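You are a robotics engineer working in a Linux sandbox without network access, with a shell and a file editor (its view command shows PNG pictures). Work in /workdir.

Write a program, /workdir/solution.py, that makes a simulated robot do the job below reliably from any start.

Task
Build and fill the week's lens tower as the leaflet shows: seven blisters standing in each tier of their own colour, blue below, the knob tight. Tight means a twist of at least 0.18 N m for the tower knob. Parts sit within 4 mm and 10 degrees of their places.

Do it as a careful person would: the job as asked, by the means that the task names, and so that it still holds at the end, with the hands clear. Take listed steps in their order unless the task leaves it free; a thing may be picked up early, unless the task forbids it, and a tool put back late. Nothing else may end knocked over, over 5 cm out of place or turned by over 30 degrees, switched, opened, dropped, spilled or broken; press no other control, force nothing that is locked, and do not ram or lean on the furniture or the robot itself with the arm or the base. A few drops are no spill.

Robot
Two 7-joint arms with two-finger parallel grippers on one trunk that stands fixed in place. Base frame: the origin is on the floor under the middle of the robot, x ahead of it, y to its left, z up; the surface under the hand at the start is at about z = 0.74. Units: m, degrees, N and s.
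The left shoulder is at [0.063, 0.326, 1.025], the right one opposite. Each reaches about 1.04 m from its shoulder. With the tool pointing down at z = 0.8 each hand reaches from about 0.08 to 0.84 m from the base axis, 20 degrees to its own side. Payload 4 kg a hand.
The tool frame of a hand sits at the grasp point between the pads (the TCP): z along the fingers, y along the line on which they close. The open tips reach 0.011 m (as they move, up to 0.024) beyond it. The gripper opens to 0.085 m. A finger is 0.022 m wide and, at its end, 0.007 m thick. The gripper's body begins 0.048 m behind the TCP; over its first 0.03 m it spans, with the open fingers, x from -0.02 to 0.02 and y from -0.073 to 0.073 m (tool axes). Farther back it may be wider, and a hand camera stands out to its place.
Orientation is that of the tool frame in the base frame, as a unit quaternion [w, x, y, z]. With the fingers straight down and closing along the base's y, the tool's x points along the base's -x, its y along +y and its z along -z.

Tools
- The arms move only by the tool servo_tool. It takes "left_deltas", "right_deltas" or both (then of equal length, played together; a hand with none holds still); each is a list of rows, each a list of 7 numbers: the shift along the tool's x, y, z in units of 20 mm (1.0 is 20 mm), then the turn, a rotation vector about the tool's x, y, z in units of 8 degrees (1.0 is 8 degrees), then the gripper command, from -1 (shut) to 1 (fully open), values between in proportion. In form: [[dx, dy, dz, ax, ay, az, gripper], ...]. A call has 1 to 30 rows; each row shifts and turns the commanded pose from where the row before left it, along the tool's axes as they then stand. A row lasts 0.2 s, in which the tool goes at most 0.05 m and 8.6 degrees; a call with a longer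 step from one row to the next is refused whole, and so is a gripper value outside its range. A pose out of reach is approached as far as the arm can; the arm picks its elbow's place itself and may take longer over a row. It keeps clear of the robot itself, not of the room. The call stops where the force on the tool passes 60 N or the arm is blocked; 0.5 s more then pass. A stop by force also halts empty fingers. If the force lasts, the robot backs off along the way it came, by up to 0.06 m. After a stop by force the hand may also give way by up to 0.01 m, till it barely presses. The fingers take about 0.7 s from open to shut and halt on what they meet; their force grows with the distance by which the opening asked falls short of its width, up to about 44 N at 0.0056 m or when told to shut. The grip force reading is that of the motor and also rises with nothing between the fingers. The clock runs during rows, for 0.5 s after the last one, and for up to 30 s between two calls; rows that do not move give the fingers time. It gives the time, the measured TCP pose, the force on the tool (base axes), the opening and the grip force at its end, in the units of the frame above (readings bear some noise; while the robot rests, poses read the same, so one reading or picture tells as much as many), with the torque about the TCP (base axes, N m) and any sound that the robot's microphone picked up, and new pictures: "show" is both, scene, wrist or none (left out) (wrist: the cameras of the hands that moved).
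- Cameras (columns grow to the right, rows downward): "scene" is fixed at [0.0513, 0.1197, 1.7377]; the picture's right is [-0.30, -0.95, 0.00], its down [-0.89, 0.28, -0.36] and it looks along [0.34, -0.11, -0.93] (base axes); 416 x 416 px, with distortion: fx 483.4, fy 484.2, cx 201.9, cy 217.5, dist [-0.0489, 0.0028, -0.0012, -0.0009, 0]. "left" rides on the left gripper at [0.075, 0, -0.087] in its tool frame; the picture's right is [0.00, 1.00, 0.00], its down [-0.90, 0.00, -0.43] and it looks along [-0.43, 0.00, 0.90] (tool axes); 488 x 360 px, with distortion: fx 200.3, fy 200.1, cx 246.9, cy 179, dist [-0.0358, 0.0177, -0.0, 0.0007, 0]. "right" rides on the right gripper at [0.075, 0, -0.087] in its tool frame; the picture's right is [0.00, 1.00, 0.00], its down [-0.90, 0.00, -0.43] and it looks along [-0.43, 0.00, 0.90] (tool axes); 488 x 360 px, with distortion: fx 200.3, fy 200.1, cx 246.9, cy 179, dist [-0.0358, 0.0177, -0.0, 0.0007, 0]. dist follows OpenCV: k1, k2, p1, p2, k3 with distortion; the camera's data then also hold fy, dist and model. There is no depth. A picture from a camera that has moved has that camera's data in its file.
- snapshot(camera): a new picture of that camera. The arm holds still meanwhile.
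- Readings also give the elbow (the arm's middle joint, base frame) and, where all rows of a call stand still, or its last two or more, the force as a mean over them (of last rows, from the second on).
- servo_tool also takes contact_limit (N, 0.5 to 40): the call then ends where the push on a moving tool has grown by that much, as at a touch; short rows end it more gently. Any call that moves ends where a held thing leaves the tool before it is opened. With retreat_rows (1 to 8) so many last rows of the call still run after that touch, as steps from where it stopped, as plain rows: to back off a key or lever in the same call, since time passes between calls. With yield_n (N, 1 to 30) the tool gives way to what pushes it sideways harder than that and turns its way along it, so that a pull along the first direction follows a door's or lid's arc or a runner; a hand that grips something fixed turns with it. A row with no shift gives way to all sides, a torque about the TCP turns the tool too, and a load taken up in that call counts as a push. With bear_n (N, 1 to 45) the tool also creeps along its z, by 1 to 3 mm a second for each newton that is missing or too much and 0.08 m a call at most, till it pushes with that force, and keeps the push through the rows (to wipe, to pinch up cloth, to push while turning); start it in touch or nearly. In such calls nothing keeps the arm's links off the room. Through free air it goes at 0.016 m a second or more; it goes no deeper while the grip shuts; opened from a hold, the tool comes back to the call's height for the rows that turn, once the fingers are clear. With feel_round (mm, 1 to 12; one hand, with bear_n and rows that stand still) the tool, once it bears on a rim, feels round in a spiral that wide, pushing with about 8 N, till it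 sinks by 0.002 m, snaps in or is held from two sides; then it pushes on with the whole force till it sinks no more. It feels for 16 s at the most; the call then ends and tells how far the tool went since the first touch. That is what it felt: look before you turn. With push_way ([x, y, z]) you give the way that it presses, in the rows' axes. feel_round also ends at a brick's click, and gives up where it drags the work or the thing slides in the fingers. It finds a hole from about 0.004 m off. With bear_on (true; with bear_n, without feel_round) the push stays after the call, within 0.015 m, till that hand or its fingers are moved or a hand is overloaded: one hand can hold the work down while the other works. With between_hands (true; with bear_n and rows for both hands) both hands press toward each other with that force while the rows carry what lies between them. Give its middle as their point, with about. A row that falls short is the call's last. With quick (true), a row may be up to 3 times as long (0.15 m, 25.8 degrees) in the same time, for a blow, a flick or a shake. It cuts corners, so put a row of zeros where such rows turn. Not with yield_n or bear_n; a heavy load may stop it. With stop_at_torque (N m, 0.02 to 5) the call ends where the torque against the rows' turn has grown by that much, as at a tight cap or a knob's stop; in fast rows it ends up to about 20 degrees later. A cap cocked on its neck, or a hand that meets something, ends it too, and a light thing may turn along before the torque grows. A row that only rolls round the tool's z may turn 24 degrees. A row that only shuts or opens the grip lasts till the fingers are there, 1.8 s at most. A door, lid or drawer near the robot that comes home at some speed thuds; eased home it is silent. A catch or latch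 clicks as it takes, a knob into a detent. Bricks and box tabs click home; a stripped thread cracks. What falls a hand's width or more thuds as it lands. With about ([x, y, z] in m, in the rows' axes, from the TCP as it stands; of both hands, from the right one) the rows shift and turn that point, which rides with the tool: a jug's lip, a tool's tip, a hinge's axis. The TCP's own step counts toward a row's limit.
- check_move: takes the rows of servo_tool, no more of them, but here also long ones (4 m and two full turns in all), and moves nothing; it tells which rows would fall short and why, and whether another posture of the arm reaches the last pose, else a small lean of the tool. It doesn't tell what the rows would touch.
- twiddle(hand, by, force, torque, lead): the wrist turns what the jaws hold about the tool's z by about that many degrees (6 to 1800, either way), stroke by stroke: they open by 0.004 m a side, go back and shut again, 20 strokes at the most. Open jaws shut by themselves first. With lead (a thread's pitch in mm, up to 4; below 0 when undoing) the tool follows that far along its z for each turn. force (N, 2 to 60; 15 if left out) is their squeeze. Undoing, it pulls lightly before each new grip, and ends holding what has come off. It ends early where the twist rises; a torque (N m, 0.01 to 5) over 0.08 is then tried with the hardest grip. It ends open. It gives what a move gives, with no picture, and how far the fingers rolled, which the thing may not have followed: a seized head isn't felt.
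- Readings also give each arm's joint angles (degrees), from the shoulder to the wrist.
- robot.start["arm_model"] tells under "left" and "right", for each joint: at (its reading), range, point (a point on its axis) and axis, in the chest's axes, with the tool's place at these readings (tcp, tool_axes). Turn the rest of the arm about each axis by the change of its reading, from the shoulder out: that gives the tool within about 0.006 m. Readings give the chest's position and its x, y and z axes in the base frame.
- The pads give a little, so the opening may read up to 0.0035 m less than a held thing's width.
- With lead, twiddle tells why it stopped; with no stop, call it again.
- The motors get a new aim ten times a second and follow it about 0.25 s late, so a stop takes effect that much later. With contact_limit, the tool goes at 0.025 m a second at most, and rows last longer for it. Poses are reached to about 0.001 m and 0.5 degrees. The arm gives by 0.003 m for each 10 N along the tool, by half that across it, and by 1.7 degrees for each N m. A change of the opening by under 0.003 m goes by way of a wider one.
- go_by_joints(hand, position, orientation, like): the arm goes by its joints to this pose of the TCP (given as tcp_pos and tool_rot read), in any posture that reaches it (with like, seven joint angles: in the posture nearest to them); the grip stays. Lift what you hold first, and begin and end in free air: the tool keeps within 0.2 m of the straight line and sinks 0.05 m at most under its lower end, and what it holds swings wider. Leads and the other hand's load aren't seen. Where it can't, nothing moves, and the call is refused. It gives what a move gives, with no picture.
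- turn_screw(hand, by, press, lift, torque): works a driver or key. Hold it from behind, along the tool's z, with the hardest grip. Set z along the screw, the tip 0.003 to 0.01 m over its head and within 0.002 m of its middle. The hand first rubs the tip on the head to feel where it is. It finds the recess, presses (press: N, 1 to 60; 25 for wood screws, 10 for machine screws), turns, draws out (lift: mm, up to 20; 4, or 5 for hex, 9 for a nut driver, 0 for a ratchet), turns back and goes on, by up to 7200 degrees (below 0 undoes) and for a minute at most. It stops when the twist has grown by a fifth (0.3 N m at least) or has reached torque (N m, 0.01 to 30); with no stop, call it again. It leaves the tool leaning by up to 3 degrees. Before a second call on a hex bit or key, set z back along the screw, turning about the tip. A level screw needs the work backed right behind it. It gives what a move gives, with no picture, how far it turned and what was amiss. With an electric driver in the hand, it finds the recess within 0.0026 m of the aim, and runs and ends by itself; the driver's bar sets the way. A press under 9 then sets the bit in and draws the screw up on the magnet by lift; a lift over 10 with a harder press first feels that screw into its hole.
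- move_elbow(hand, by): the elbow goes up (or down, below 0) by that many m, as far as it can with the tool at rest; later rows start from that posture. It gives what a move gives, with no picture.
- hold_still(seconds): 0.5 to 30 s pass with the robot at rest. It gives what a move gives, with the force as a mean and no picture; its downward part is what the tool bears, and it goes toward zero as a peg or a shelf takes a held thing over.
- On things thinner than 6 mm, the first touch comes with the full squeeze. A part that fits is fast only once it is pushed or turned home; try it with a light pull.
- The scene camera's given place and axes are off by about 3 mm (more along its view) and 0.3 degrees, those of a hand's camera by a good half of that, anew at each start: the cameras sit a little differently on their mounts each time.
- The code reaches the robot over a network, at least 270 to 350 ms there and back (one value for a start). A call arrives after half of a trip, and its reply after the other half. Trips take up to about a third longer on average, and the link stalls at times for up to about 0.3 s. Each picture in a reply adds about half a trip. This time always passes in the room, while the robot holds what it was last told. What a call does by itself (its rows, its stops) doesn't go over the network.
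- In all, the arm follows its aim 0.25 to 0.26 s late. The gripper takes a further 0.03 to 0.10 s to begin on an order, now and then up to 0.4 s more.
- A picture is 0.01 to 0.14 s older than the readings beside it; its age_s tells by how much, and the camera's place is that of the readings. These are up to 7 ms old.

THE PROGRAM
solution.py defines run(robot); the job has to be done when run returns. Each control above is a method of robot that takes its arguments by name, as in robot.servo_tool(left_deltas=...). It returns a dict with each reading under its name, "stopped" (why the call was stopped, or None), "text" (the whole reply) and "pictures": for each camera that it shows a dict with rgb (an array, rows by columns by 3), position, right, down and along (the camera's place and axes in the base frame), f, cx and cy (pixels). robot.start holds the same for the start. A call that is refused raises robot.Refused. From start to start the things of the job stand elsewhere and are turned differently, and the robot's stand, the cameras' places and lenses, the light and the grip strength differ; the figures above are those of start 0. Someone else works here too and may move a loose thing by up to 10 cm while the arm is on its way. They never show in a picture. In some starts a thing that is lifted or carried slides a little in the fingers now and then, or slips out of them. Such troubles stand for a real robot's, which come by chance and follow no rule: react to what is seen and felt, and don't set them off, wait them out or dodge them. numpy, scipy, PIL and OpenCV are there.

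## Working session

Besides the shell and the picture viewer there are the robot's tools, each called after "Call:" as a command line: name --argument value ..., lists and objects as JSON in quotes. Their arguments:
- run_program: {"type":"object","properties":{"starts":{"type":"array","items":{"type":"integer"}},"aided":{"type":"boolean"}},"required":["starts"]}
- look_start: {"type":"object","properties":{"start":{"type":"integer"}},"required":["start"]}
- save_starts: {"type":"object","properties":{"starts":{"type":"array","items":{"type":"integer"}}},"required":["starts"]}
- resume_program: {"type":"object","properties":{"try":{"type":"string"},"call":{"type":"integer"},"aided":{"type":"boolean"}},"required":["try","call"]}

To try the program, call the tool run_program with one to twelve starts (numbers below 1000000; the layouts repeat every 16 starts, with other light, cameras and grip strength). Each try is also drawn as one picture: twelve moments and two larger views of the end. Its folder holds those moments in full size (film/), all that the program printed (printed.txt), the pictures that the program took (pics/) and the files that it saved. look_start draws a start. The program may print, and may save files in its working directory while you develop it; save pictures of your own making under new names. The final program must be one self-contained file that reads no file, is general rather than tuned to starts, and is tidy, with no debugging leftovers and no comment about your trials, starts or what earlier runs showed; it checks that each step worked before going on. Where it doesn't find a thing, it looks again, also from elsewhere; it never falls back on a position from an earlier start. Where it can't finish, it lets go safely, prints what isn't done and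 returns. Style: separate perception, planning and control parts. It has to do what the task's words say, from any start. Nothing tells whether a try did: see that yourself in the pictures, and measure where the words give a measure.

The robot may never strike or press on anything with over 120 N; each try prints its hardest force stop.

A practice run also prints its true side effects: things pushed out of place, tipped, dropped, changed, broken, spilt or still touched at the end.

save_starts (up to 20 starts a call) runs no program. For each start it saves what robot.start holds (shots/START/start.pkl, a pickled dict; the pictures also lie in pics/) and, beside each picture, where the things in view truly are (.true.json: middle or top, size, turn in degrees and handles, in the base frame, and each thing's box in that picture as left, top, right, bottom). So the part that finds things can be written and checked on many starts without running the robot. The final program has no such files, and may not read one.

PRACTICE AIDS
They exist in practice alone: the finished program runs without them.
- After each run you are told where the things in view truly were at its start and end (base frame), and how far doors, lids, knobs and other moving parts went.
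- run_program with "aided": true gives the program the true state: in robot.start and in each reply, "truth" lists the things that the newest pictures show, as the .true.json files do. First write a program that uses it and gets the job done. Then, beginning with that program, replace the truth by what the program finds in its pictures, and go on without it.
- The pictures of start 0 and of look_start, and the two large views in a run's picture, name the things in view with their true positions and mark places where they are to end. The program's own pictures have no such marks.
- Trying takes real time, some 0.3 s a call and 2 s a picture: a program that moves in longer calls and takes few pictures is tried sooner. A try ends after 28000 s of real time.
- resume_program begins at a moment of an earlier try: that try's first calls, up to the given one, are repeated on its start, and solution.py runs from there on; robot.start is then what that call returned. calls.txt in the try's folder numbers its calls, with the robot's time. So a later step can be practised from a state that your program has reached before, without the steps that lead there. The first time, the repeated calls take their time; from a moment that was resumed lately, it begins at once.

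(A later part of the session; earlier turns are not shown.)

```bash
    half = [*product(xs, (inner, inner + 8 * MM), (tip, tip - 0.006, tip - 0.012)),
            *product(xs, (inner, inner + 0.015), (tip - 0.02, tip - 0.028, tip - 0.037)),
            *product((-0.02, 0, 0.02), (inner + 0.005, inner + 0.026), (tip - 0.045,)),
            *product((-0.02, 0, 0.02), np.linspace(0, max(0.05, inner + 0.031), 6), (-0.048, -0.063, -0.078))]
    body = [spokes(20) * radius - UP * back for radius, back in (
        (0.046, 0.083), (0.046, 0.095), (0.046, 0.11), (0.046, 0.13), (0.048, 0.17), (0.048, 0.22), (0.055, 0.3))]
    camera = place(CAMERA_SEAT) + np.array(list(product((-0.02, 0, 0.02), (-0.022, 0, 0.022), (-0.03, 0.005))))
    return np.vstack([half, np.array(half) * (1, -1, 1), *body, camera])


def skin_points(shape):
    """Points on the outside of a part, in its own frame."""
    solids = shape.solids(pose())
    return np.vstack([*(solid.corners() for solid in solids), *(solid.skin(0.015)[0] for solid in solids)])


''')
s=s.replace(s[s.index('def wound_yaw('):s.index('def strain(')],'''def wound_yaws(tool, side, present):
    """The ways to count the tool's heading that keep the last joint in its range, the best first."""
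    way = place(tool) - shoulder(side)
    seam = np.degrees(np.arctan2(way[1], way[0]))
    wound = (side * (heading(tool) - seam)) % 360
    counts = [count for count in (wound, wound - 360, wound + 360) if -40 < count < 400]
    counts.sort(key=lambda count: abs(seam + side * count - present) + 1000 * (abs(count - 180) > 192))
    return [seam + side * count for count in counts]


''')
s=s[:s.index('def plan_route(')]+'''def detour(start, end, centre, radius):
    """Level points from start to end that go round a circle instead of through it."""
    way = np.linspace(start[:2], end[:2], 60) - centre[:2]
    angles = np.unwrap(np.arctan2(way[:, 1], way[:, 0]))
    spans = np.maximum(np.hypot(*way.T), min(radius, *np.hypot(*way[[0, -1]].T)))
    gone = np.r_[0, np.cumsum(np.hypot(np.diff(spans), spans[1:] * np.diff(angles)) + 1e-9)]
    angles, spans = (np.interp(np.linspace(0, gone[-1], 60), gone, values) for values in (angles, spans))
    return centre[:2] + spans[:, None] * np.c_[np.cos(angles), np.sin(angles)]


def plan_route(start, start_yaw, end, end_yaw, points, solids, step, avoid=None):
    """Up, across as low as the solids allow, and down; None if no height is clear.

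    With `avoid`, a centre and a radius, the way across goes round that circle.
    """
    track = detour(place(start), place(end), *avoid) if avoid else np.linspace(start[:2, 3], end[:2, 3], 60)
    stretch = max(1, np.hypot(*np.diff(track, axis=0).T).sum() / max(apart(start, end), MM))

    def across(floor, spacing):
        tools = [start, *between(start, start_yaw, end, end_yaw, spacing / stretch)]
        spots = [np.interp(np.linspace(0, 1, len(tools)), np.linspace(0, 1, 60), column) for column in track.T]
        return [pose((x, y, max(tool[2, 3], floor)), tool[:3, :3]) for tool, x, y in zip(tools, *spots)]

    low, high = sorted((start[2, 3], end[2, 3]))
    for floor in np.r_[np.arange(low, high, 0.02), high + np.arange(0, 0.3, 0.02)]:
        if clearance(across(floor, 0.015), points, solids) > 0.015:
            first, *rest = across(floor, step)
            up = [*between(start, start_yaw, first, start_yaw, step), first] if floor > start[2, 3] else []
            down = [rest[-1], *between(rest[-1], end_yaw, end, end_yaw, step)] if floor > end[2, 3] else []
            return up + rest + down
    return None


class Grip:
    """A way to hold a part: the tool's pose in the part's frame, and the width between the pads.

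    The rank is 0 where the part can be built in as it is held, 1 where it can be stood upright
    for a better grip, and 2 where it can only be laid somewhere else.
    """

    def __init__(self, frame, width, rank, spare=0.016):
        self.pose, self.width, self.rank, self.opening = frame, width, rank, width + spare

    def lean(self):
        return 180 - tilt(self.pose)

    def retreat(self, frame):
        """The way out from a part at `frame`: as nearly upward as the pads allow."""
        closing = (frame @ self.pose)[:3, 1]
        return unit(UP - closing[2] * closing)

    def room(self, frame, solids):
        """The hand's clearance at a part; the finger tips are granted a closer pass than the rest."""
        points, tool = hand_points(self.opening), frame @ self.pose
        tips = points[:, 2] > finger_reach(self.opening) - 0.015
        tools = [pose(self.retreat(frame) * back) @ tool for back in (0, 0.012, 0.025)]
        return min(clearance(tools, points[tips], solids) + 6 * MM, clearance(tools, points[~tips], solids))


def round_grips(shape, seat, tower):
    """Grips across the hub. Low on the post, the hand has to lean to keep clear of the post's top."""
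    width = 2 * shape.hub_radius
    floor = shape.height - 13 * MM if shape in (SPACER, KNOB) else shape.deck + 1.5 * MM
    grips = []
    for lean in (0, 10, 18, 26, 34, 45):
        frame = pinch(width, floor, lean)
        gap = clearance([seat @ frame], hand_points(width + 0.004), tower)
        note('lean', lean, 'gap %.1f' % (gap * 1e3))  #D
        grips += [Grip(turn('z', yaw) @ frame, width, int(gap < 4 * MM)) for yaw in range(0, 360, 15)]
    if shape in (SPACER, KNOB):
        grips += [Grip(turn('z', yaw) @ shift(z=shape.height / 2) @ turn('y', -90) @ pinch(width, -6 * MM, 0), width, 2)
                  for yaw in range(0, 360, 30)]
    return grips


def blister_grips(slot_lean):
    """Grips on the plate above the rails, across the rails, and from end to end."""
    on_plate, width = shift(y=BLISTER.plate / 2 - BLISTER.half_depth), 2 * BLISTER.half_width
    depth = BLISTER.half_depth - 0.8 * MM

    def plate_grip(yaw, lean, rank):
        frame = on_plate @ turn('z', yaw) @ pinch(0, BLISTER.rail_height + 3 * MM, lean)
        return Grip(frame, BLISTER.plate, rank, 0.014)

    grips = [plate_grip(180, slot_lean, 0)]
    grips += [plate_grip(yaw, lean, 1 + (abs(lean) > 50))
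              for yaw, lean in product((0, 180), (0, 20, -20, 35, -35, 48, -48, 90, -90))]
    grips += [Grip(turn('z', yaw) @ shallow_pinch(width, 5 * MM, lean, depth), width, 1 + (abs(lean) > 50), 0.011)
              for yaw, lean in product((90, -90), (33, 40, 48, 70, 90, -90))]
    grips += [Grip(shift(z=BLISTER.height / 2) @ turn('x', face) @ turn('z', yaw) @ pinch(BLISTER.height, -depth, 0),
                   BLISTER.height, 2.5, 0.011) for face, yaw in product((90, -90), (0, 180))]
    return grips


def floor_under(part):
    """The table or the mat, whichever a part lies on."""
    lowest = carry(part.pose, skin_points(part.shape))[:, 2].min()
    return Box(pose(), (-2, -2, 0), (2, 2, MAT_TOP if lowest > MAT_TOP - 3 * MM else TABLE_TOP))


class Scene:
    """What is known of the things on the table. The stack begins with the foot."""

    def __init__(self):
        self.loose, self.fixtures, self.stack, self.mat_points = [], [], [], []

    @property
    def foot(self):
        return self.stack[0]

    def named(self, name):
        return [part for part in self.loose if part.name == name]

    def parts(self, without=None):
        blisters = [Part('blister', BLISTER, tier.colour, tier.pose @ TIER.seat(day))
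                    for tier in self.stack for day in tier.filled]
        return [part for part in [*self.loose, *self.fixtures, *self.stack, *blisters]
                if part is not without and part.located]

    def solids(self, without=None):
        return [solid for part in self.parts(without) for solid in part.solids()]

    def next_seat(self):
        """The pose of the next part on the post, turned as the foot is."""
        return self.foot.pose @ shift(z=sum(part.shape.height for part in self.stack))

    def add_to_stack(self, part, frame):
        self.loose.remove(part)
        self.stack.append(part)
        part.pose, part.located = frame, True

    def shift_tower(self, offset):
        for part in self.stack:
            part.pose = shift(*offset[:2]) @ part.pose

    def free_spots(self, radius, near, most=5):
        """Clear places on the mat for a thing of that radius, the roomiest and nearest first."""
        hull = cv2.convexHull(np.array(self.mat_points, np.float32)[:, :2])
        spots = np.array([(x, y, MAT_TOP + 0.012) for x, y in GRID[::6, ::6].reshape(-1, 2)
                          if cv2.pointPolygonTest(hull, (x, y), True) > min(radius, 0.025)])
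        room = np.min([solid.distance(spots) for solid in self.solids()], 0) - radius
        merit = np.minimum(room, 0.06) - 0.1 * np.linalg.norm(spots[:, :2] - near[:2], axis=1) - (room < 0.01)
        chosen = []
        while len(chosen) < most and merit.max() > -0.5:
            chosen.append(spots[merit.argmax(), :2])
            merit[np.linalg.norm(spots[:, :2] - chosen[-1], axis=1) < 0.035] = -1
        return chosen
'''
open('src/e_planning.py','w').write(s)

s=open('src/f_control.py').read()
s=s.replace('''class Arm:''','''class Slipped(Trouble):
    """The part in the hand has left it."""


class Arm:''')
s=s.replace("        self.load, self.hold, self.offset = None, None, np.zeros(3)\n","        self.load, self.grip, self.hold, self.offset = None, None, None, np.zeros(3)\n")
s=s.replace('''            self.read(reply)
            if reply['stopped']:
''','''            self.read(reply)
            if self.load and (self.opening < self.grip.width / 2 or 'left the tool' in (reply['stopped'] or '')):
                raise Slipped(f'the {self.unload().name} slipped out of the {self.name} hand')
            if reply['stopped']:
''')
s=s.replace(s[s.index('    def route('):s.index('    def can_follow(')],'''    def routes(self, target, solids, avoid=None):
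        """Yields the clear ways to a pose, the best first."""
        for yaw, circle_to_avoid in product(wound_yaws(target, self.side, self.yaw), [avoid, None][not avoid:]):
            route = plan_route(self.tool, self.yaw, target, yaw, self.points(), solids,
                               0.03 if self.load else 0.045, circle_to_avoid)
            if route:
                yield route

    def effort(self, tool):
        return strain(tool, self.side) + abs(wound_yaws(tool, self.side, self.yaw)[0] - self.yaw) / 400

''')
s=s.replace('''    def go_home(self):''','''    def unload(self):
        """Notes that the hand no longer holds its part, and gives that part."""
        part, self.load = self.load, None
        part.pose = self.tool @ self.hold
        return part

    def let_go(self, spare):
        part = self.unload()
        self.set_opening(self.grip.width + spare)
        return part

    def twist(self, degrees, torque):
        """Turns the knob between the fingers; gives how far, and whether the torque was reached."""
        reply = self.read(self.robot.twiddle(hand=self.name, by=degrees, force=15, torque=torque,
                                             lead=float(np.sign(degrees) * KNOB.pitch / MM)))
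        self.asked_opening = self.opening
        return abs(reply.get('fingers rolled', 0)), 'rose to the torque' in (reply['stopped'] or '')

    def go_home(self):''')
s+='''

class Arms:
    """Both arms. One works at a time, and its ways keep clear of what the scene holds."""

    def __init__(self, robot, scene):
        self.scene, self.both = scene, [Arm(robot, 'left'), Arm(robot, 'right')]

    def ranked(self, position, poses=()):
        """The arm on that side of the tower first, unless the poses are much easier for the other."""
        side = np.sign(position[1] - (self.scene.foot.pose[1, 3] if self.scene.stack else 0))
        return sorted(self.both, key=lambda arm: (arm.side != side) + sum(strain(tool, arm.side) for tool in poses))

    def make_way_for(self, arm):
        for other in self.both:
            if other is not arm and apart(other.tool, other.rest_pose()) > 0.02:
                self.travel(other, [other.rest_pose()])
        return arm

    def travel(self, arm, targets, then=None, avoid=None):
        """Goes to the first of the targets from which the arm can go on, and gives its number."""
        solids = self.scene.solids()
        for fresh_posture in (False, True)[:2 - bool(arm.load)]:
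            if fresh_posture and targets:
                self.go_home(arm)
            for number, target in enumerate(targets):
                for route in arm.routes(target, solids, avoid):
                    if arm.can_follow(route + ([then[number]] if then else [])):
                        arm.drive(route)
                        return number
                note('no way', arm.name, number, brief(target))  #D
        raise Trouble(f'the {arm.name} arm finds no way')

    def go_home(self, arm):
        arm.rise(1.03)
        arm.go_home()

    def view_poses(self, arm, position, distance, slant, yaws, leans=(0, 20)):
        """Poses that show a place, the easiest and clearest first."""
        solids, points = self.scene.solids(), arm.points()
        tools, costs = [], []
        for extra, lean, yaw in product((0, 0.04, 0.09), leans, yaws):
            tool = look_pose(position, distance + extra, yaw, lean, slant + lean)
            eye = place(tool @ CAMERA_SEAT)
            sight = np.linspace(position + unit(eye - position) * 0.05, eye, 20)
            if clearance([tool], points, solids) > 0.018:
                tools.append(tool)
                costs.append(arm.effort(tool) + 12 * extra + abs(lean - leans[0]) / 50
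                             + 1.5 * (clearance([pose()], sight, solids) < 0.01))
        return [tools[i] for i in np.argsort(costs)]

    def look_at(self, arm, position, distance=0.27, slant=8.0):
        """A picture of a place from above."""
        self.travel(arm, self.view_poses(arm, position, distance, slant, range(0, 360, 30))[:8])
        return arm.look()

    def look_around(self, arm, position, count=3):
        """Pictures of a place from different sides."""
        arm.asked_opening, views = WIDE_OPEN, []
        for _ in range(count):
            yaws = [yaw for yaw in range(0, 360, 20)
                    if all(abs(wrap(yaw - heading(view.tool))) > 85 for view in views)]
            try:
                self.travel(arm, self.view_poses(arm, position, 0.21, 12, yaws, (10, -5))[:6])
            except Trouble:
                break
            views.append(arm.look())
        return views
'''
open('src/f_control.py','w').write(s)
E
cat > src/g_job.py <<'E'


# ======================================================================================
# The job: looking
# ======================================================================================

SEARCH_PLACES = [np.array([x, y, MAT_TOP]) for x in (0.33, 0.52, 0.68) for y in (-0.38, -0.14, 0.14, 0.38)]


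class Scout:
    """Moves the cameras about, and keeps the scene up to date with what they show."""

    def __init__(self, arms, scene):
        self.arms, self.scene = arms, scene

    def arm_at(self, position):
        return self.arms.make_way_for(self.arms.ranked(position)[0])

    def take_stock(self):
        scene, views = self.scene, []
        for arm in self.arms.both:
            arm.go_home()
            for x in (0.30, 0.50):
                self.arms.travel(arm, [look_pose((x, arm.side * 0.2, 1.12), 0, 0)])
                views.append(arm.look())
            self.arms.travel(arm, [arm.rest_pose()])
        scene.stack += self.round_parts('foot', FOOT, 'dark', 1, views)
        leaflet = find_leaflet(views, scene.foot.pose)
        if leaflet is not None:
            scene.fixtures.append(Part('leaflet', LEAFLET, 'white', leaflet))
        for kind in (('blue tier', TIER, 'blue', 1), ('purple tier', TIER, 'purple', 1), ('lid', LID, 'white', 1),
                     ('spacer', SPACER, 'white', 2), ('knob', KNOB, 'dark', 1)):
            scene.loose += self.round_parts(*kind, views)
        for colour in ('purple', 'blue'):
            tier, = scene.named(colour + ' tier')
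            arm = self.arm_at(place(tier.pose))
            near = self.calibrate(arm, tier) + [view for view in views if view.mount is arm.mount]
            self.count_blisters(arm, tier, near)
        for part in scene.parts():
            if part.shape is not LEAFLET and tilt(part.pose) < 1 and part.pose[2, 3] > MAT_TOP - MM:
                scene.mat_points += list(part.solids()[0].corners())
        self.find_tower(arm)

    def round_parts(self, name, shape, colour, count, views):
        """Finds parts in the views, and adds views from elsewhere until all are found."""
        places = sorted(SEARCH_PLACES, key=lambda spot: -abs(spot[1]))
        while True:
            frames = find_round(shape, colour, views, self.scene.parts(), count)
            if len(frames) == count:
                return [Part(name, shape, colour, frame) for frame in frames]
            if not places:
                raise Trouble(f'no {name} is in sight')
            spot = places.pop(0)
            views.append(self.arms.look_at(self.arm_at(spot), spot, 0.33))

    def count_blisters(self, arm, tier, views):
        """Notes the blisters of a tier's colour; those not in sight are left to be sought later."""
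        name, racks = tier.colour + ' blister', place(tier.pose) - (0.15, 0, 0)
        for offset in ((0, 0, 0), (0.04, 0.05, 0), (-0.04, -0.05, 0), None):
            frames = find_blisters(tier.colour, views, self.scene.parts())
            if frames:
                racks = np.mean([place(frame) for frame in frames], 0)
            if len(frames) == DAYS or offset is None:
                break
            views.append(self.arms.look_at(arm, racks + offset, 0.23))
        self.scene.fixtures += [Part('rack', RACK, 'wood', frame) for frame in frames]
        for number in range(DAYS):
            part = Part(name, BLISTER, tier.colour, frames[number] if number < len(frames) else pose(racks))
            part.located = number < len(frames)
            self.scene.loose.append(part)

    def calibrate(self, arm, tier):
        """Learns how the camera sits from views of a tier from all round; gives those views."""
        built_in, views = tier in self.scene.stack, []
        solids = FOOT.masks(self.scene.foot.pose) if built_in else self.scene.foot.solids()
        arm.asked_opening = WIDE_OPEN
        for yaw, distance, lean in [(30, 0.27, 0), (110, 0.19, 0), (200, 0.27, -12), (290, 0.19, 0)] * 3:
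            deck, yaws = place(tier.pose) + UP * TIER.deck, arm.side * (yaw + np.array([0, -20, 20]))
            self.arms.travel(arm, self.arms.view_poses(arm, deck, distance, 12 - lean, yaws, (lean, lean + 15))[:8])
            view = arm.look()
            guess = search_shape(TIER, [tier.pose], [view], 6 * MM, solids=solids)[0][1]
            if fit_shape(TIER, guess, [view], (4 * MM, 4 * MM, 3 * MM, 2, 2, 3), solids).share < 0.6:
                views = []
                self.find_tower(arm) if built_in else self.find_again(tier)
                self.arms.make_way_for(arm)
                continue
            views.append(view)
            if len(views) == 4:
                sway = (1e-5, 1e-3, 1e-3) if built_in else (MM, 1e-3, 1e-3) if tilt(tier.pose) < 1 else (1.5 * MM, 4, 4)
                earlier = arm.mount.error
                fit = fit_shape(TIER, tier.pose, views, (5 * MM, 5 * MM, *sway, 5), solids,
                                (5, 4, 3, 2, 1.5, 1.5), arm.mount)
                note('mount', arm.name, arm.mount.error[:3] * 1e3, np.degrees(arm.mount.error[3:]), np.round(fit.shares, 2), brief(fit.pose))  #D
                if min(fit.shares) > 0.6:
                    if built_in:
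                        self.note_tower(tier, fit.pose)
                    else:
                        tier.pose = fit_resting(TIER, fit.pose, views).pose
                    return views
                views, arm.mount.error = [], earlier
        raise Trouble(f'the views of the {tier.name} do not agree')

    def tower_mark(self):
        """The topmost wide part of the tower, its shape as it shows now, and what may hide it."""
        mark = [part for part in self.scene.stack if part.shape in (FOOT, TIER, LID)][-1]
        solids = self.scene.solids(without=mark) + FOOT.masks(self.scene.foot.pose) * (mark.shape is TIER)
        return mark, Tier(mark.filled) if mark.shape is TIER else mark.shape, solids

    def note_tower(self, mark, frame):
        self.scene.shift_tower(place(frame) - place(mark.pose))
        mark.pose = upright(place(mark.pose), heading(frame))

    def measure_tower(self, arm, view, within=0.0):
        """Measures the tower near where it was, and tells whether the view shows it there.

        A shift of less than `within` is put down to the view, and changes nothing.
        """
        mark, shape, solids = self.tower_mark()
        if arm.load:
            solids += arm.load.shape.solids(view.tool @ arm.hold)
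        yaws = (0, -3, 3) if mark.shape is TIER and not arm.load and len(mark.filled) < DAYS else (0,)
        guess = search_shape(shape, [mark.pose @ turn('z', yaw) for yaw in yaws], [view], 6 * MM, solids=solids)[0][1]
        spin = 2 if mark.shape is TIER and len(mark.filled) < DAYS else 1e-3
        fit = fit_shape(shape, guess, [view], (4 * MM, 4 * MM, 1e-5, 1e-3, 1e-3, spin), solids, (4, 2, 1.5))
        note('tower', mark.name, 'share %.2f n %d' % (fit.share, fit.count), 'moved', (place(fit.pose) - place(mark.pose))[:2] * 1e3, '%.1f' % wrap(heading(fit.pose) - heading(mark.pose)), 'load' * bool(arm.load))  #D
        if fit.share < 0.5 or fit.count < 25:
            return False
        if apart(fit.pose, mark.pose) >= within:
            self.note_tower(mark, fit.pose)
        return True

    def find_tower(self, arm):
        """Looks at the tower from above, past what the hand holds, and follows it if it was moved."""
        for distance in (0.27, 0.33, 0.40):
            mark, shape, _ = self.tower_mark()
            view = self.arms.look_at(arm, place(mark.pose) + UP * mark.shape.height, distance, -5 if arm.load else 3)
            earlier = mark.pose
            if not self.measure_tower(arm, view):
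                guesses = [mark.pose @ turn('z', yaw) for yaw in (range(-24, 25, 6) if mark.shape is TIER else [0])]
                self.note_tower(mark, search_shape(shape, guesses, [view], 0.11, 2 * MM)[0][1])
                if not self.measure_tower(arm, view):
                    self.note_tower(mark, earlier)
                    continue
            foot = self.scene.foot
            if mark is foot:
                foot.pose = foot.pose @ turn('z', foot_heading([view], foot.pose))
            elif apart(mark.pose, earlier) > 0.01:
                foot.pose = foot.pose @ turn('z', heading(mark.pose) - heading(earlier))
            return
        raise Trouble('the tower is out of sight')

    def find_again(self, part):
        """Seeks a part that is not where it should be: round its last place first, then all over."""
        part.located, last = False, part.middle()
        places = [last, last, *sorted(SEARCH_PLACES, key=lambda spot: np.linalg.norm(spot - last))]
        for _ in range(len(places)):
            spot = places.pop(0)
            on_tower = np.hypot(*(spot - place(self.scene.foot.pose))[:2]) < TIER.radius
            spot = np.r_[spot[:2], min(spot[2], self.scene.next_seat()[2, 3]) if on_tower else MAT_TOP + 0.015]
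            views = self.arms.look_around(self.arm_at(spot), spot)
            found = self.identify(part, views, spot) if len(views) > 1 else None
            note('find again', part.name, spot * 1e3, len(views), found and (brief(found[0]), found[1]))  #D
            if found:
                part.pose, part.resting = found
                if part.resting or np.hypot(*(part.middle() - spot)[:2]) < 0.06:
                    part.located = True
                    return
                places.insert(0, part.middle())
        raise Trouble(f'the {part.name} is nowhere to be seen')

    def identify(self, part, views, spot):
        others = self.scene.parts(without=part)
        frames = [] if part.shape is BLISTER else find_round(part.shape, part.colour, views, others)
        return (frames[0], True) if frames else find_fallen(part.shape, part.colour, views, others, spot, 0.13)


# ======================================================================================
# The job: picking up and putting down
# ======================================================================================

class Handler:
    """Takes parts up, wherever and however they lie, and brings them into a grip that serves."""

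    def __init__(self, arms, scene, scout):
        self.arms, self.scene, self.scout = arms, scene, scout

    def fetch(self, arm, part, grips):
        """Takes a part in a grip of rank 0; one that lies badly is stood on the mat on the way."""
        for _ in range(8):
            if not (part.located and part.resting):
                self.scout.find_again(part)
            for helper in sorted(self.arms.both, key=lambda other: other is not arm):
                options = self.rank_grips(helper, part, grips)
                if options and options[0][0] < 4:
                    break
            else:
                helper, options = arm, self.rank_grips(arm, part, grips)
            if not options:
                raise Trouble(f'there is no room to grip the {part.name}')
            if self.pick_up(self.arms.make_way_for(helper), part, [grip for _, grip in options[:8]]):
                if helper is arm and arm.grip.rank == 0:
                    return
                self.put_down(helper, grips, arm)
        raise Trouble(f'the {part.name} could not be picked up')

    def rank_grips(self, arm, part, grips):
        """The grips for which there is room, with their costs, the cheapest first."""
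        solids = [*self.scene.solids(without=part), floor_under(part)]
        options = []
        for grip in grips:
            tool = part.pose @ grip.pose
            if tool[2, 2] < -0.45 and abs(tool[2, 1]) < 0.8:
                room = grip.room(part.pose, solids)
                cost = arm.effort(tool) * (1 if grip.rank else 0.7) + 1.2 * grip.rank + abs(tool[2, 1])
                if room > 1.5 * MM:
                    options.append((cost + grip.lean() / 60 + 3 * soft(room, 8 * MM, 0), grip))
        return sorted(options, key=lambda option: option[0])

    def pick_up(self, arm, part, grips):
        """Tries the first of the grips that is in reach, and tells whether the part is held."""
        views = []
        if part.resting and part.shape is not BLISTER:
            views.append(self.arms.look_at(arm, place(part.pose) + UP * part.shape.height))
        arm.asked_opening = max(grip.opening for grip in grips[:1])
        above = 0.04 if part.shape is BLISTER else 0.05
        grip = grips[self.arms.travel(arm, [pose(grip.retreat(part.pose) * above) @ part.pose @ grip.pose for grip in grips],
                                      [part.pose @ grip.pose for grip in grips])]
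        in_part = grip.pose
        if part.resting:
            frame = self.refit(part, [*views, arm.look()])
            if frame is None:
                part.located = False
                return False
            spun = wrap(heading(frame) - heading(part.pose))
            part.pose = frame
            if part.shape is not BLISTER:
                in_part = turn('z', -spun) @ in_part
            elif abs(spun) > 30:
                return False
        target, out = part.pose @ in_part, grip.retreat(part.pose)
        note('grip', part.name, arm.name, 'rank', grip.rank, 'w %.0f lean %.0f' % (grip.width * 1e3, grip.lean()), brief(target))  #D
        arm.asked_opening = grip.opening
        arm.move(pose(out * (0.02 if part.resting else 0.028)) @ target)
        if arm.move(target, 4 * MM if part.resting else 2 * MM, contact_limit=4):
            note('touched', (place(arm.tool) - place(target)) * 1e3, arm.force)  #D
            if np.linalg.norm(place(arm.tool) - place(target)) > 4 * MM:
                return self.back_off(arm, part, out)
            arm.move(pose(out * 1.5 * MM) @ arm.tool)
        else:
            arm.settle(target, 0.7 * MM)
        arm.set_opening(0)
        error = place(inverse(arm.tool) @ target)
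        note('closed %.1f' % (arm.opening * 1e3), arm.force, error * 1e3)  #D
        if not max(grip.width - 4.5 * MM, grip.width / 2) < arm.opening < grip.width + 2.5 * MM:
            arm.set_opening(grip.opening)
            return self.back_off(arm, part, out)
        arm.load, arm.grip, arm.hold = part, grip, shift(error[0], 0, error[2]) @ inverse(in_part)
        part.located = False
        self.lift(arm)
        return True

    def refit(self, part, views):
        if part.shape is BLISTER:
            return refit_blister(part.pose, views[-1])
        found = recognise_at(part.shape, place(part.pose), views, self.scene.solids(without=part))
        return found[1].pose if found and min(found[1].shares) > 0.45 else None

    def back_off(self, arm, part, out):
        arm.move(pose(out * 0.05) @ arm.tool)
        part.located = False
        return False

    def lift(self, arm):
        """Raises the part in the hand over the racks, and off the post if it is on it."""
        frame, foot = arm.tool @ arm.hold, self.scene.foot.pose
        lowest = carry(frame, skin_points(arm.load.shape))[:, 2].min()
        on_post = arm.load.shape is not BLISTER and apart(frame, foot) < 0.02
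        clear = foot[2, 3] + FOOT.stud_top + 0.02 if on_post else max(RACK_FLOOR + 0.062, min(lowest + 0.03, 0.9))
        arm.rise(arm.tool[2, 3] + clear - lowest, 0.012)

    def put_down(self, arm, grips, next_arm):
        """Sets the part in the hand on a free spot, upright if the grip allows, and well turned."""
        part, shape = arm.load, arm.load.shape
        standing = arm.grip.rank < 2
        attitude_down = pose() if standing else pose(rotation=squared_up(arm.tool @ arm.hold, shape, 60)[:3, :3])
        centred = attitude_down @ shift(z=-shape.height / 2)
        centred = shift(z=MAT_TOP - carry(centred, skin_points(shape))[:, 2].min()) @ centred
        solids, points = [*self.scene.solids(), Box(pose(), (-2, -2, 0), (2, 2, MAT_TOP))], hand_points(arm.grip.opening)
        better = [grip for grip in grips if grip.rank == (0 if standing else 1)][::1 if shape is BLISTER else 6]
        options = []
        for spot, yaw in product(self.scene.free_spots(size_of(shape), place(arm.tool)), range(0, 360, 30)):
            frame = upright((*spot, 0), yaw) @ centred
            tool = frame @ inverse(arm.hold)
            onward = [strain(frame @ grip.pose, next_arm.side) + 3 * soft(grip.room(frame, solids), 8 * MM, 0)
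                      for grip in better if (frame @ grip.pose)[2, 2] < -0.45]
            if clearance([tool], points[points[:, 2] < 0], solids) > 6 * MM:
                options.append((arm.effort(tool) + min(onward, default=0) + 1e-3 * len(options), frame))
        frames = [frame for _, frame in sorted(options, key=lambda option: option[0])[:12]]
        tools = [frame @ inverse(arm.hold) for frame in frames]
        number = self.arms.travel(arm, [shift(z=0.03) @ tool for tool in tools], tools)
        arm.move(shift(z=0.013) @ tools[number])
        stopped = arm.move(shift(z=-3 * MM) @ tools[number], 1.5 * MM, contact_limit=2.5)
        note('put down', part.name, standing, brief(frames[number]), bool(stopped), (place(arm.tool) - place(tools[number])) * 1e3, arm.force)  #D
        arm.let_go(arm.grip.opening - arm.grip.width)
        arm.rise(arm.tool[2, 3] + 0.05, 0.012)
        part.pose, part.located, part.resting = frames[number], True, standing

    def free_hands(self, grips):
        """After a step went wrong: puts down what a hand still holds, and raises the hands."""
        for arm in self.arms.both:
            try:
                if arm.load:
                    self.lift(arm)
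                    self.put_down(arm, grips, arm)
            except Slipped:
                pass
            if not arm.load:
                arm.rise(min(arm.tool[2, 3] + 0.04, 1.0))


# ======================================================================================
# The job: building
# ======================================================================================

TIGHT = 0.26
SLOT_DEPTH = TIER.deck - TIER.slot_floor
FEELING_STEPS = [(0, 0), (0, 0), (0, 1), (0, -1), (1, 0), (-1, 0), (1, 1), (-1, -1), (-1, 1), (1, -1)]


class Builder:
    """The leaflet's steps. Each is checked, and done again where it did not work."""

    def __init__(self, robot):
        self.scene = Scene()
        self.arms = Arms(robot, self.scene)
        self.scout = Scout(self.arms, self.scene)
        self.handler = Handler(self.arms, self.scene, self.scout)

    def steps(self):
        return [('finding the parts', self.scout.take_stock),
                ('the blue tier', lambda: self.stack_up('blue tier')),
                ('the blue blisters', self.fill_tier),
                ('the first spacer', lambda: self.stack_up('spacer')),
                ('the purple tier', lambda: self.stack_up('purple tier')),
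                ('the purple blisters', self.fill_tier),
                ('the second spacer', lambda: self.stack_up('spacer')),
                ('the lid', lambda: self.stack_up('lid')),
                ('the knob', self.fit_knob)]

    # ---- the parts on the post ----

    def stack_up(self, name):
        part = min(self.scene.named(name), key=lambda part: min(apart(arm.tool, part.pose) for arm in self.arms.both))
        self.scene.add_to_stack(part, self.bring_to_post(part))

    def bring_to_post(self, part):
        """Puts a round part on the post, and gives its pose as it is seen there."""
        scene = self.scene
        grips = round_grips(part.shape, scene.next_seat(), scene.foot.solids())
        for attempt in range(8):
            arm = self.arms.ranked(place(part.pose))[attempt in (4, 6)]
            try:
                self.handler.fetch(arm, part, grips)
                self.thread(arm)
            except Trouble as trouble:
                print(trouble)
                self.handler.free_hands(grips)
            if not part.located and apart(part.pose, scene.foot.pose) < 0.03:
                frame = self.seen_on_post(self.arms.make_way_for(arm), part)
                if frame is not None:
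                    return frame
        raise Trouble(f'the {part.name} is not on the post')

    def thread(self, arm):
        """Lowers the part in the hand down the post, and lets go."""
        scene, shape = self.scene, arm.load.shape
        start = scene.foot.pose[2, 3] + FOOT.stud_top - scene.next_seat()[2, 3]
        # A spacer is let go just before the fingers reach the blisters; the knob stays on its thread.
        end = {SPACER: 4.5 * MM, KNOB: 7 * MM}.get(shape, 0)

        def seat(spin, height, aside=(0, 0)):
            return shift(*aside, height) @ scene.next_seat() @ turn('z', spin) @ inverse(arm.hold)

        solids, points = scene.solids(), hand_points(arm.opening)
        spins = sorted(np.arange(0, 360, DAY_ANGLE if shape is TIER else 15),
                       key=lambda spin: arm.effort(seat(spin, end)) + strain(seat(spin, start), arm.side)
                       + 10 * soft(clearance([seat(spin, end)], points, solids), 4 * MM, -10 * MM))[:10]
        for sure in (shape is LID, True):
            if sure:
                self.scout.find_tower(arm)
            spin = spins[self.arms.travel(arm, [seat(spin, start + 0.022) for spin in spins],
                                          [seat(spin, end) for spin in spins], (place(scene.foot.pose), 0.1))]
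            view = arm.look()
            self.measure_hold(arm, view)
            if shape is LID or self.scout.measure_tower(arm, view) or sure:
                break
        arm.settle(seat(spin, start + 0.012), 0.7 * MM)
        for number, step in enumerate(FEELING_STEPS[1:]):
            aside, twist = np.array(step) * 1.5 * MM, (0, 5, -5)[number % 3] * (shape is TIER)
            arm.move(seat(spin + twist, min(arm.tool[2, 3] - seat(spin, 0)[2, 3] + 4 * MM, start + 0.012), aside))
            stopped = arm.move(seat(spin + twist, end - (shape is not SPACER) * 2 * MM, aside), 3 * MM, contact_limit=6)
            gap = arm.tool[2, 3] - seat(spin, end)[2, 3]
            note('lower', arm.load.name, bool(stopped), (place(arm.tool) - place(seat(spin, end))) * 1e3, 'F', arm.force)  #D
            if gap < {LID: 5 * MM, KNOB: 2 * MM}.get(shape, 9 * MM):
                arm.let_go(0.01)
                arm.rise(seat(spin, start + 0.02 - shape.height + 0.015)[2, 3])
                return
        raise Trouble(f'the {arm.load.name} does not go down the post')

    def measure_hold(self, arm, view):
        """Measures how the part sits in the hand; a small one is corrected only if it has slid."""
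        shape, expected = arm.load.shape, view.tool @ arm.hold
        doubt = (2 * MM, 2 * MM, 1.5 * MM, 3, 3, 5 if shape is TIER else 1e-3)
        fits = [fit_shape(shape, shift(z=-slide) @ expected, [view], doubt) for slide in (0, 4 * MM, 8 * MM)]
        fit = max(fits, key=lambda fit: fit.share + 0.1 * (fit is fits[0]))
        change = step_of(inverse(expected) @ fit.pose)
        note('hold', arm.load.name, np.round([f.share for f in fits], 2), change[:3] * 1e3, np.degrees(change[3:]))  #D
        if fit.share > 0.6 and (shape in (TIER, LID) or np.linalg.norm(change[:3]) > 2.5 * MM):
            arm.hold = inverse(view.tool) @ fit.pose

    def seen_on_post(self, arm, part):
        """The pose of a part that is seen to sit on top of the stack, or None."""
        highest = 10 * MM if part.shape is KNOB else 3 * MM
        arm.asked_opening = WIDE_OPEN
        for distance in (0.17, 0.22):
            seat = self.scene.next_seat()
            view = self.arms.look_at(arm, place(seat) + UP * part.shape.height, distance, -8)
            if part.shape in (SPACER, KNOB):
                self.scout.measure_tower(arm, view)
            seat = self.scene.next_seat()
            fit = fit_on_post(part.shape, shift(z=highest - 3 * MM) @ seat, [view], FOOT.masks(self.scene.foot.pose) * (part.shape is not KNOB))
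            rise = fit.pose[2, 3] - seat[2, 3]
            note('on post', part.name, 'share %.2f n %d' % (fit.share, fit.count), (place(fit.pose) - place(seat)) * 1e3, '%.1f' % wrap(heading(fit.pose) - heading(seat), DAY_ANGLE))  #D
            if fit.share > 0.5 and -4 * MM < rise < highest and apart(fit.pose, seat) < 4 * MM:
                return upright((*fit.pose[:2, 3], seat[2, 3] + rise * (part.shape is KNOB)), heading(fit.pose))
        return None

    # ---- the blisters ----

    def fill_tier(self):
        scene, tier = self.scene, self.scene.stack[-1]
        lowest_tier = len(scene.stack) == 2
        if lowest_tier:
            for arm in sorted(self.arms.both, key=lambda arm: -apart(arm.tool, tier.pose)):
                self.scout.calibrate(self.arms.make_way_for(arm), tier)
        grips = blister_grips(8 if lowest_tier else 0)
        arm, failures = None, 0
        while len(tier.filled) < DAYS:
            day, part = len(tier.filled), scene.named(tier.colour + ' blister')[0]
            try:
                arm = arm or self.look_into_slot(tier, day, part, grips[0])[0]
                self.handler.fetch(arm, part, grips)
                self.insert(arm, tier, day)
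            except Trouble as trouble:
                print(trouble)
                self.handler.free_hands(grips)
                if not isinstance(trouble, Slipped):
                    scene.loose.append(scene.loose.pop(scene.loose.index(part)))
            arm = None
            if not part.located and apart(part.pose, tier.pose @ TIER.seat(day)) < 0.03:
                arm = self.confirm_blister(tier, day, part, grips[0])
            failures += arm is None
            if failures > 12:
                raise Trouble(f'{DAYS - len(tier.filled)} {tier.colour} blisters are not in the tier')

    def look_into_slot(self, tier, day, part, grip):
        """Measures the tower from over a slot, with an arm that can fill it; gives arm and view."""
        def seat(height):
            return shift(z=height) @ tier.pose @ TIER.seat(day) @ grip.pose

        for arm in self.arms.ranked(place(part.pose), [seat(0.03)]):
            self.arms.make_way_for(arm).asked_opening = 0.04
            try:
                for _ in range(2):
                    self.arms.travel(arm, [seat(SLOT_DEPTH + 0.045)], [seat(0)])
                    view = arm.look()
                    if self.scout.measure_tower(arm, view):
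                        return arm, view
                    self.scout.find_tower(arm)
            except Trouble as trouble:
                print(trouble)
        raise Trouble(f'a slot of the {tier.name} is out of reach')

    def confirm_blister(self, tier, day, part, grip):
        """Looks for a blister in its slot from over the next one; if it is there, gives the arm."""
        following = next((other for other in self.scene.named(part.name) if other is not part), None)
        tier.filled.append(day)
        arm, view = self.look_into_slot(tier, day + 1, following or tier, grip)
        contrasts = [label_contrast(view, tier.pose @ TIER.seat(other), tier.colour) for other in (day, day + 1)]
        note('label', day, np.round(contrasts, 2).tolist())  #D
        if contrasts[0] < -9:
            tier.filled.pop()
            return None
        self.scene.loose.remove(part)
        return arm

    def insert(self, arm, tier, day):
        """Brings the blister in the hand in from the side, feels it into its slot and lets go."""
        def seat(height, aside=(0, 0)):
            return tier.pose @ TIER.seat(day) @ shift(*aside, height) @ inverse(arm.hold)

        hover, deck = SLOT_DEPTH + 0.016, SLOT_DEPTH
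        for sure in (False, True):
            if sure:
                self.scout.find_tower(arm)
            self.arms.travel(arm, [seat(hover + 2 * MM, (0.055, 0)), seat(hover + 0.035)], [seat(0)] * 2,
                             (place(tier.pose), 0.095))
            if self.scout.measure_tower(arm, arm.look(), 2.5 * MM):
                break
        arm.move(seat(hover), 0.015)
        for step in FEELING_STEPS:
            aside = np.array(step) * 0.9 * MM
            if not arm.move(seat(deck + 2 * MM, aside), 2.5 * MM, contact_limit=2.5):
                arm.settle(seat(deck + 2 * MM, aside), 0.4 * MM)
            stopped = arm.move(seat(0.5 * MM, aside), 1.5 * MM, contact_limit=3)
            height = arm.tool[2, 3] - seat(0)[2, 3]
            note('insert', day, bool(stopped), place(inverse(tier.pose @ TIER.seat(day)) @ arm.tool @ arm.hold) * 1e3, 'F', arm.force)  #D
            if height < SLOT_DEPTH - 3 * MM:
                break
            deck = max(SLOT_DEPTH, height)
            arm.rise(arm.tool[2, 3] + 3 * MM)
        else:
            raise Trouble(f'the {arm.load.name} does not go into its slot')
        arm.let_go(0.012)
        arm.rise(arm.tool[2, 3] + 0.025)
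        if height > 2.5 * MM:
            self.press_home(arm, tier.pose @ TIER.seat(day) @ arm.grip.pose)

    def press_home(self, arm, gripping):
        """Pushes a blister to the floor of its slot with the shut fingers."""
        touching = shift(z=BLISTER.height - BLISTER.rail_height - 4 * MM) @ gripping
        arm.asked_opening = 0
        arm.move(shift(z=0.02) @ touching)
        arm.move(shift(z=-MM) @ touching, 1.5 * MM, contact_limit=4)
        note('pressed', (place(arm.tool) - place(touching)) * 1e3, arm.force)  #D
        arm.rise(arm.tool[2, 3] + 0.02)

    # ---- the knob ----

    def fit_knob(self):
        knob, = self.scene.named('knob')
        for _ in range(4):
            knob.pose = self.bring_to_post(knob)
            try:
                if self.tighten(knob):
                    return self.scene.add_to_stack(knob, knob.pose)
            except Trouble as trouble:
                print(trouble)
        raise Trouble('the knob is not tight')

    def tighten(self, knob):
        """Screws the knob down. True when the twist is reached with the knob down on the lid."""
        seat = self.scene.next_seat()
        arm = self.arms.make_way_for(min(self.arms.both, key=lambda arm: strain(
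            seat @ turn('z', arm.side * 120) @ pinch(0, 0, 0), arm.side)))
        grip = pinch(2 * KNOB.radius, 4 * MM, 0)
        for _ in range(4):
            arm.asked_opening = 2 * KNOB.radius + 0.014
            tools = sorted((upright(place(knob.pose), yaw) @ grip for yaw in range(0, 360, 30)), key=arm.effort)
            self.arms.travel(arm, [shift(z=0.04) @ tool for tool in tools], tools)
            fit = fit_on_post(KNOB, knob.pose, [arm.look()], [])
            note('knob', '%.2f' % fit.share, brief(fit.pose))  #D
            centre, height = fit.pose[:2, 3], knob.pose[2, 3]
            for _ in range(6):
                target = upright((*centre, height), heading(arm.tool)) @ grip
                if arm.move(target, 4 * MM, contact_limit=4):
                    break
                arm.settle(target, 0.5 * MM)
                rolled, tight = arm.twist(720, TIGHT)
                note('twist', rolled, tight, brief(arm.tool))  #D
                height = max(seat[2, 3], height - KNOB.pitch * rolled / 360)
                if tight and rolled < 30:
                    break
            else:
                tight = False
            arm.rise(arm.tool[2, 3] + 0.05)
            self.arms.go_home(arm)
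            frame = self.seen_on_post(arm, knob)
            if frame is None:
                return False
            knob.pose = frame
            if tight and frame[2, 3] < seat[2, 3] + 2 * MM:
                return True
        return False

    def finish(self):
        """Puts down whatever is still held, and takes the hands away."""
        try:
            self.handler.free_hands([])
            for arm in self.arms.both:
                if apart(arm.tool, arm.rest_pose()) > 0.02:
                    self.arms.travel(arm, [arm.rest_pose()])
        except Trouble as trouble:
            print(trouble)


def run(robot):
    builder = Builder(robot)
    steps = builder.steps()
    try:
        while steps:
            steps[0][1]()
            steps.pop(0)
    except (Trouble, robot.Refused) as trouble:
        print(f'Stopped: {trouble}. Not done: {", ".join(name for name, _ in steps)}.')
    builder.finish()
    if not steps:
        print('The tower is built and filled, and the knob is tight.')
E
python - <<'E'
s=open('/workdir/dev/hook.py').read()
s=s.replace("a = getattr(j, k['camera'])","a = j.arms.both[k['camera'] == 'right']")
s=s.replace("for p in [*j.loose, *j.fixtures, *j.stack, *j.filled, j.foot] if p is not None and p.pose is not None])","for p in j.scene.parts()])")
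s=s.replace("_init = Job.__init__","_init = Builder.__init__").replace("Job.__init__ = _init2","Builder.__init__ = _init2")
s=s.replace("_run = run\n","_run = run\n_print = print\ndef print(*a, **k):\n    if _S['f']: note('PRINT', *a)\n    _print(*a, **k)\n")
open('/workdir/dev/hook.py','w').write(s)
s=open('/workdir/dev/env.py').read()
s=s.replace("'Blister':SUNK_BLISTER","'Blister':BLISTER").replace("v.parts=[Part(a,SH.get(b),a.split()[0],f) for a,b,f in st['parts']]","v.parts=[Part(a,SH.get(b),{'foot':'dark','knob':'dark','lid':'white','spacer':'white','blister':'blue' if f[2,3]<.8 else 'purple'}.get(a,a.split()[0]),f) for a,b,f in st['parts']]")
open('/workdir/dev/env.py','w').write(s)
E
python dev/build.py; python -m pyflakes solution.py 2>/dev/null | head
cat > tmp/t.py <<'E'
exec(open('/workdir/dev/env.py').read())
F=upright((.5,0,.748)); z=.764
for sh,h in ((TIER,.0342),(SPACER,.026),(TIER,.0342),(SPACER,.026),(LID,.016),(KNOB,0)):
    print([round(1e3*clearance([shift(.5,0,z)@pinch(2*sh.hub_radius,sh.height-13*MM if sh in(SPACER,KNOB) else sh.deck+1.5*MM,l)],hand_points(2*sh.hub_radius+.004),FOOT.solids(F)),1) for l in (0,10,18,26,34,45)]); z+=h
for g in blister_grips(8)[19:27]:
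    P=carry(g.pose,[(x,0,finger_reach(g.width)) for x in (-.011,.011)])*1e3; print(g.rank,round(g.lean()),P.round(1).tolist(),(carry(g.pose,place(CAMERA_SEAT))*1e3).round())
E
python tmp/t.py
```

```text
2209 lines
[np.float64(-10.0), np.float64(-3.4), np.float64(-9.7), np.float64(-1.3), np.float64(7.7), np.float64(9.0)]
[np.float64(-10.0), np.float64(-0.8), np.float64(-5.2), np.float64(-1.2), np.float64(7.3), np.float64(7.3)]
[np.float64(6.9), np.float64(9.0), np.float64(9.0), np.float64(9.0), np.float64(9.0), np.float64(9.0)]
[np.float64(7.3), np.float64(7.3), np.float64(7.3), np.float64(7.3), np.float64(7.3), np.float64(7.4)]
[np.float64(7.0), np.float64(7.1), np.float64(7.1), np.float64(7.0), np.float64(7.0), np.float64(7.1)]
[np.float64(12.8), np.float64(12.9), np.float64(12.9), np.float64(12.8), np.float64(12.8), np.float64(12.9)]
1 33 [[0.0, 3.2, 17.0], [-0.0, -15.3, 5.0]] [  -0. -129.   63.]
1 40 [[0.0, 3.2, 19.1], [-0.0, -13.7, 5.0]] [  -0. -134.   49.]
1 48 [[0.0, 3.2, 21.3], [-0.0, -11.5, 5.0]] [  -0. -137.   32.]
2 70 [[0.0, 3.2, 25.7], [-0.0, -4.3, 5.0]] [  -0. -130.  -17.]
2 90 [[0.0, 3.2, 27.0], [0.0, 3.2, 5.0]] [  -0. -108.  -59.]
2 90 [[-0.0, -3.2, 5.0], [-0.0, -3.2, 27.0]] [  0. 108.  91.]
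1 33 [[0.0, -3.2, 17.0], [-0.0, 15.3, 5.0]] [ -0. 129.  63.]
1 40 [[0.0, -3.2, 19.1], [-0.0, 13.7, 5.0]] [ -0. 134.  49.]
```

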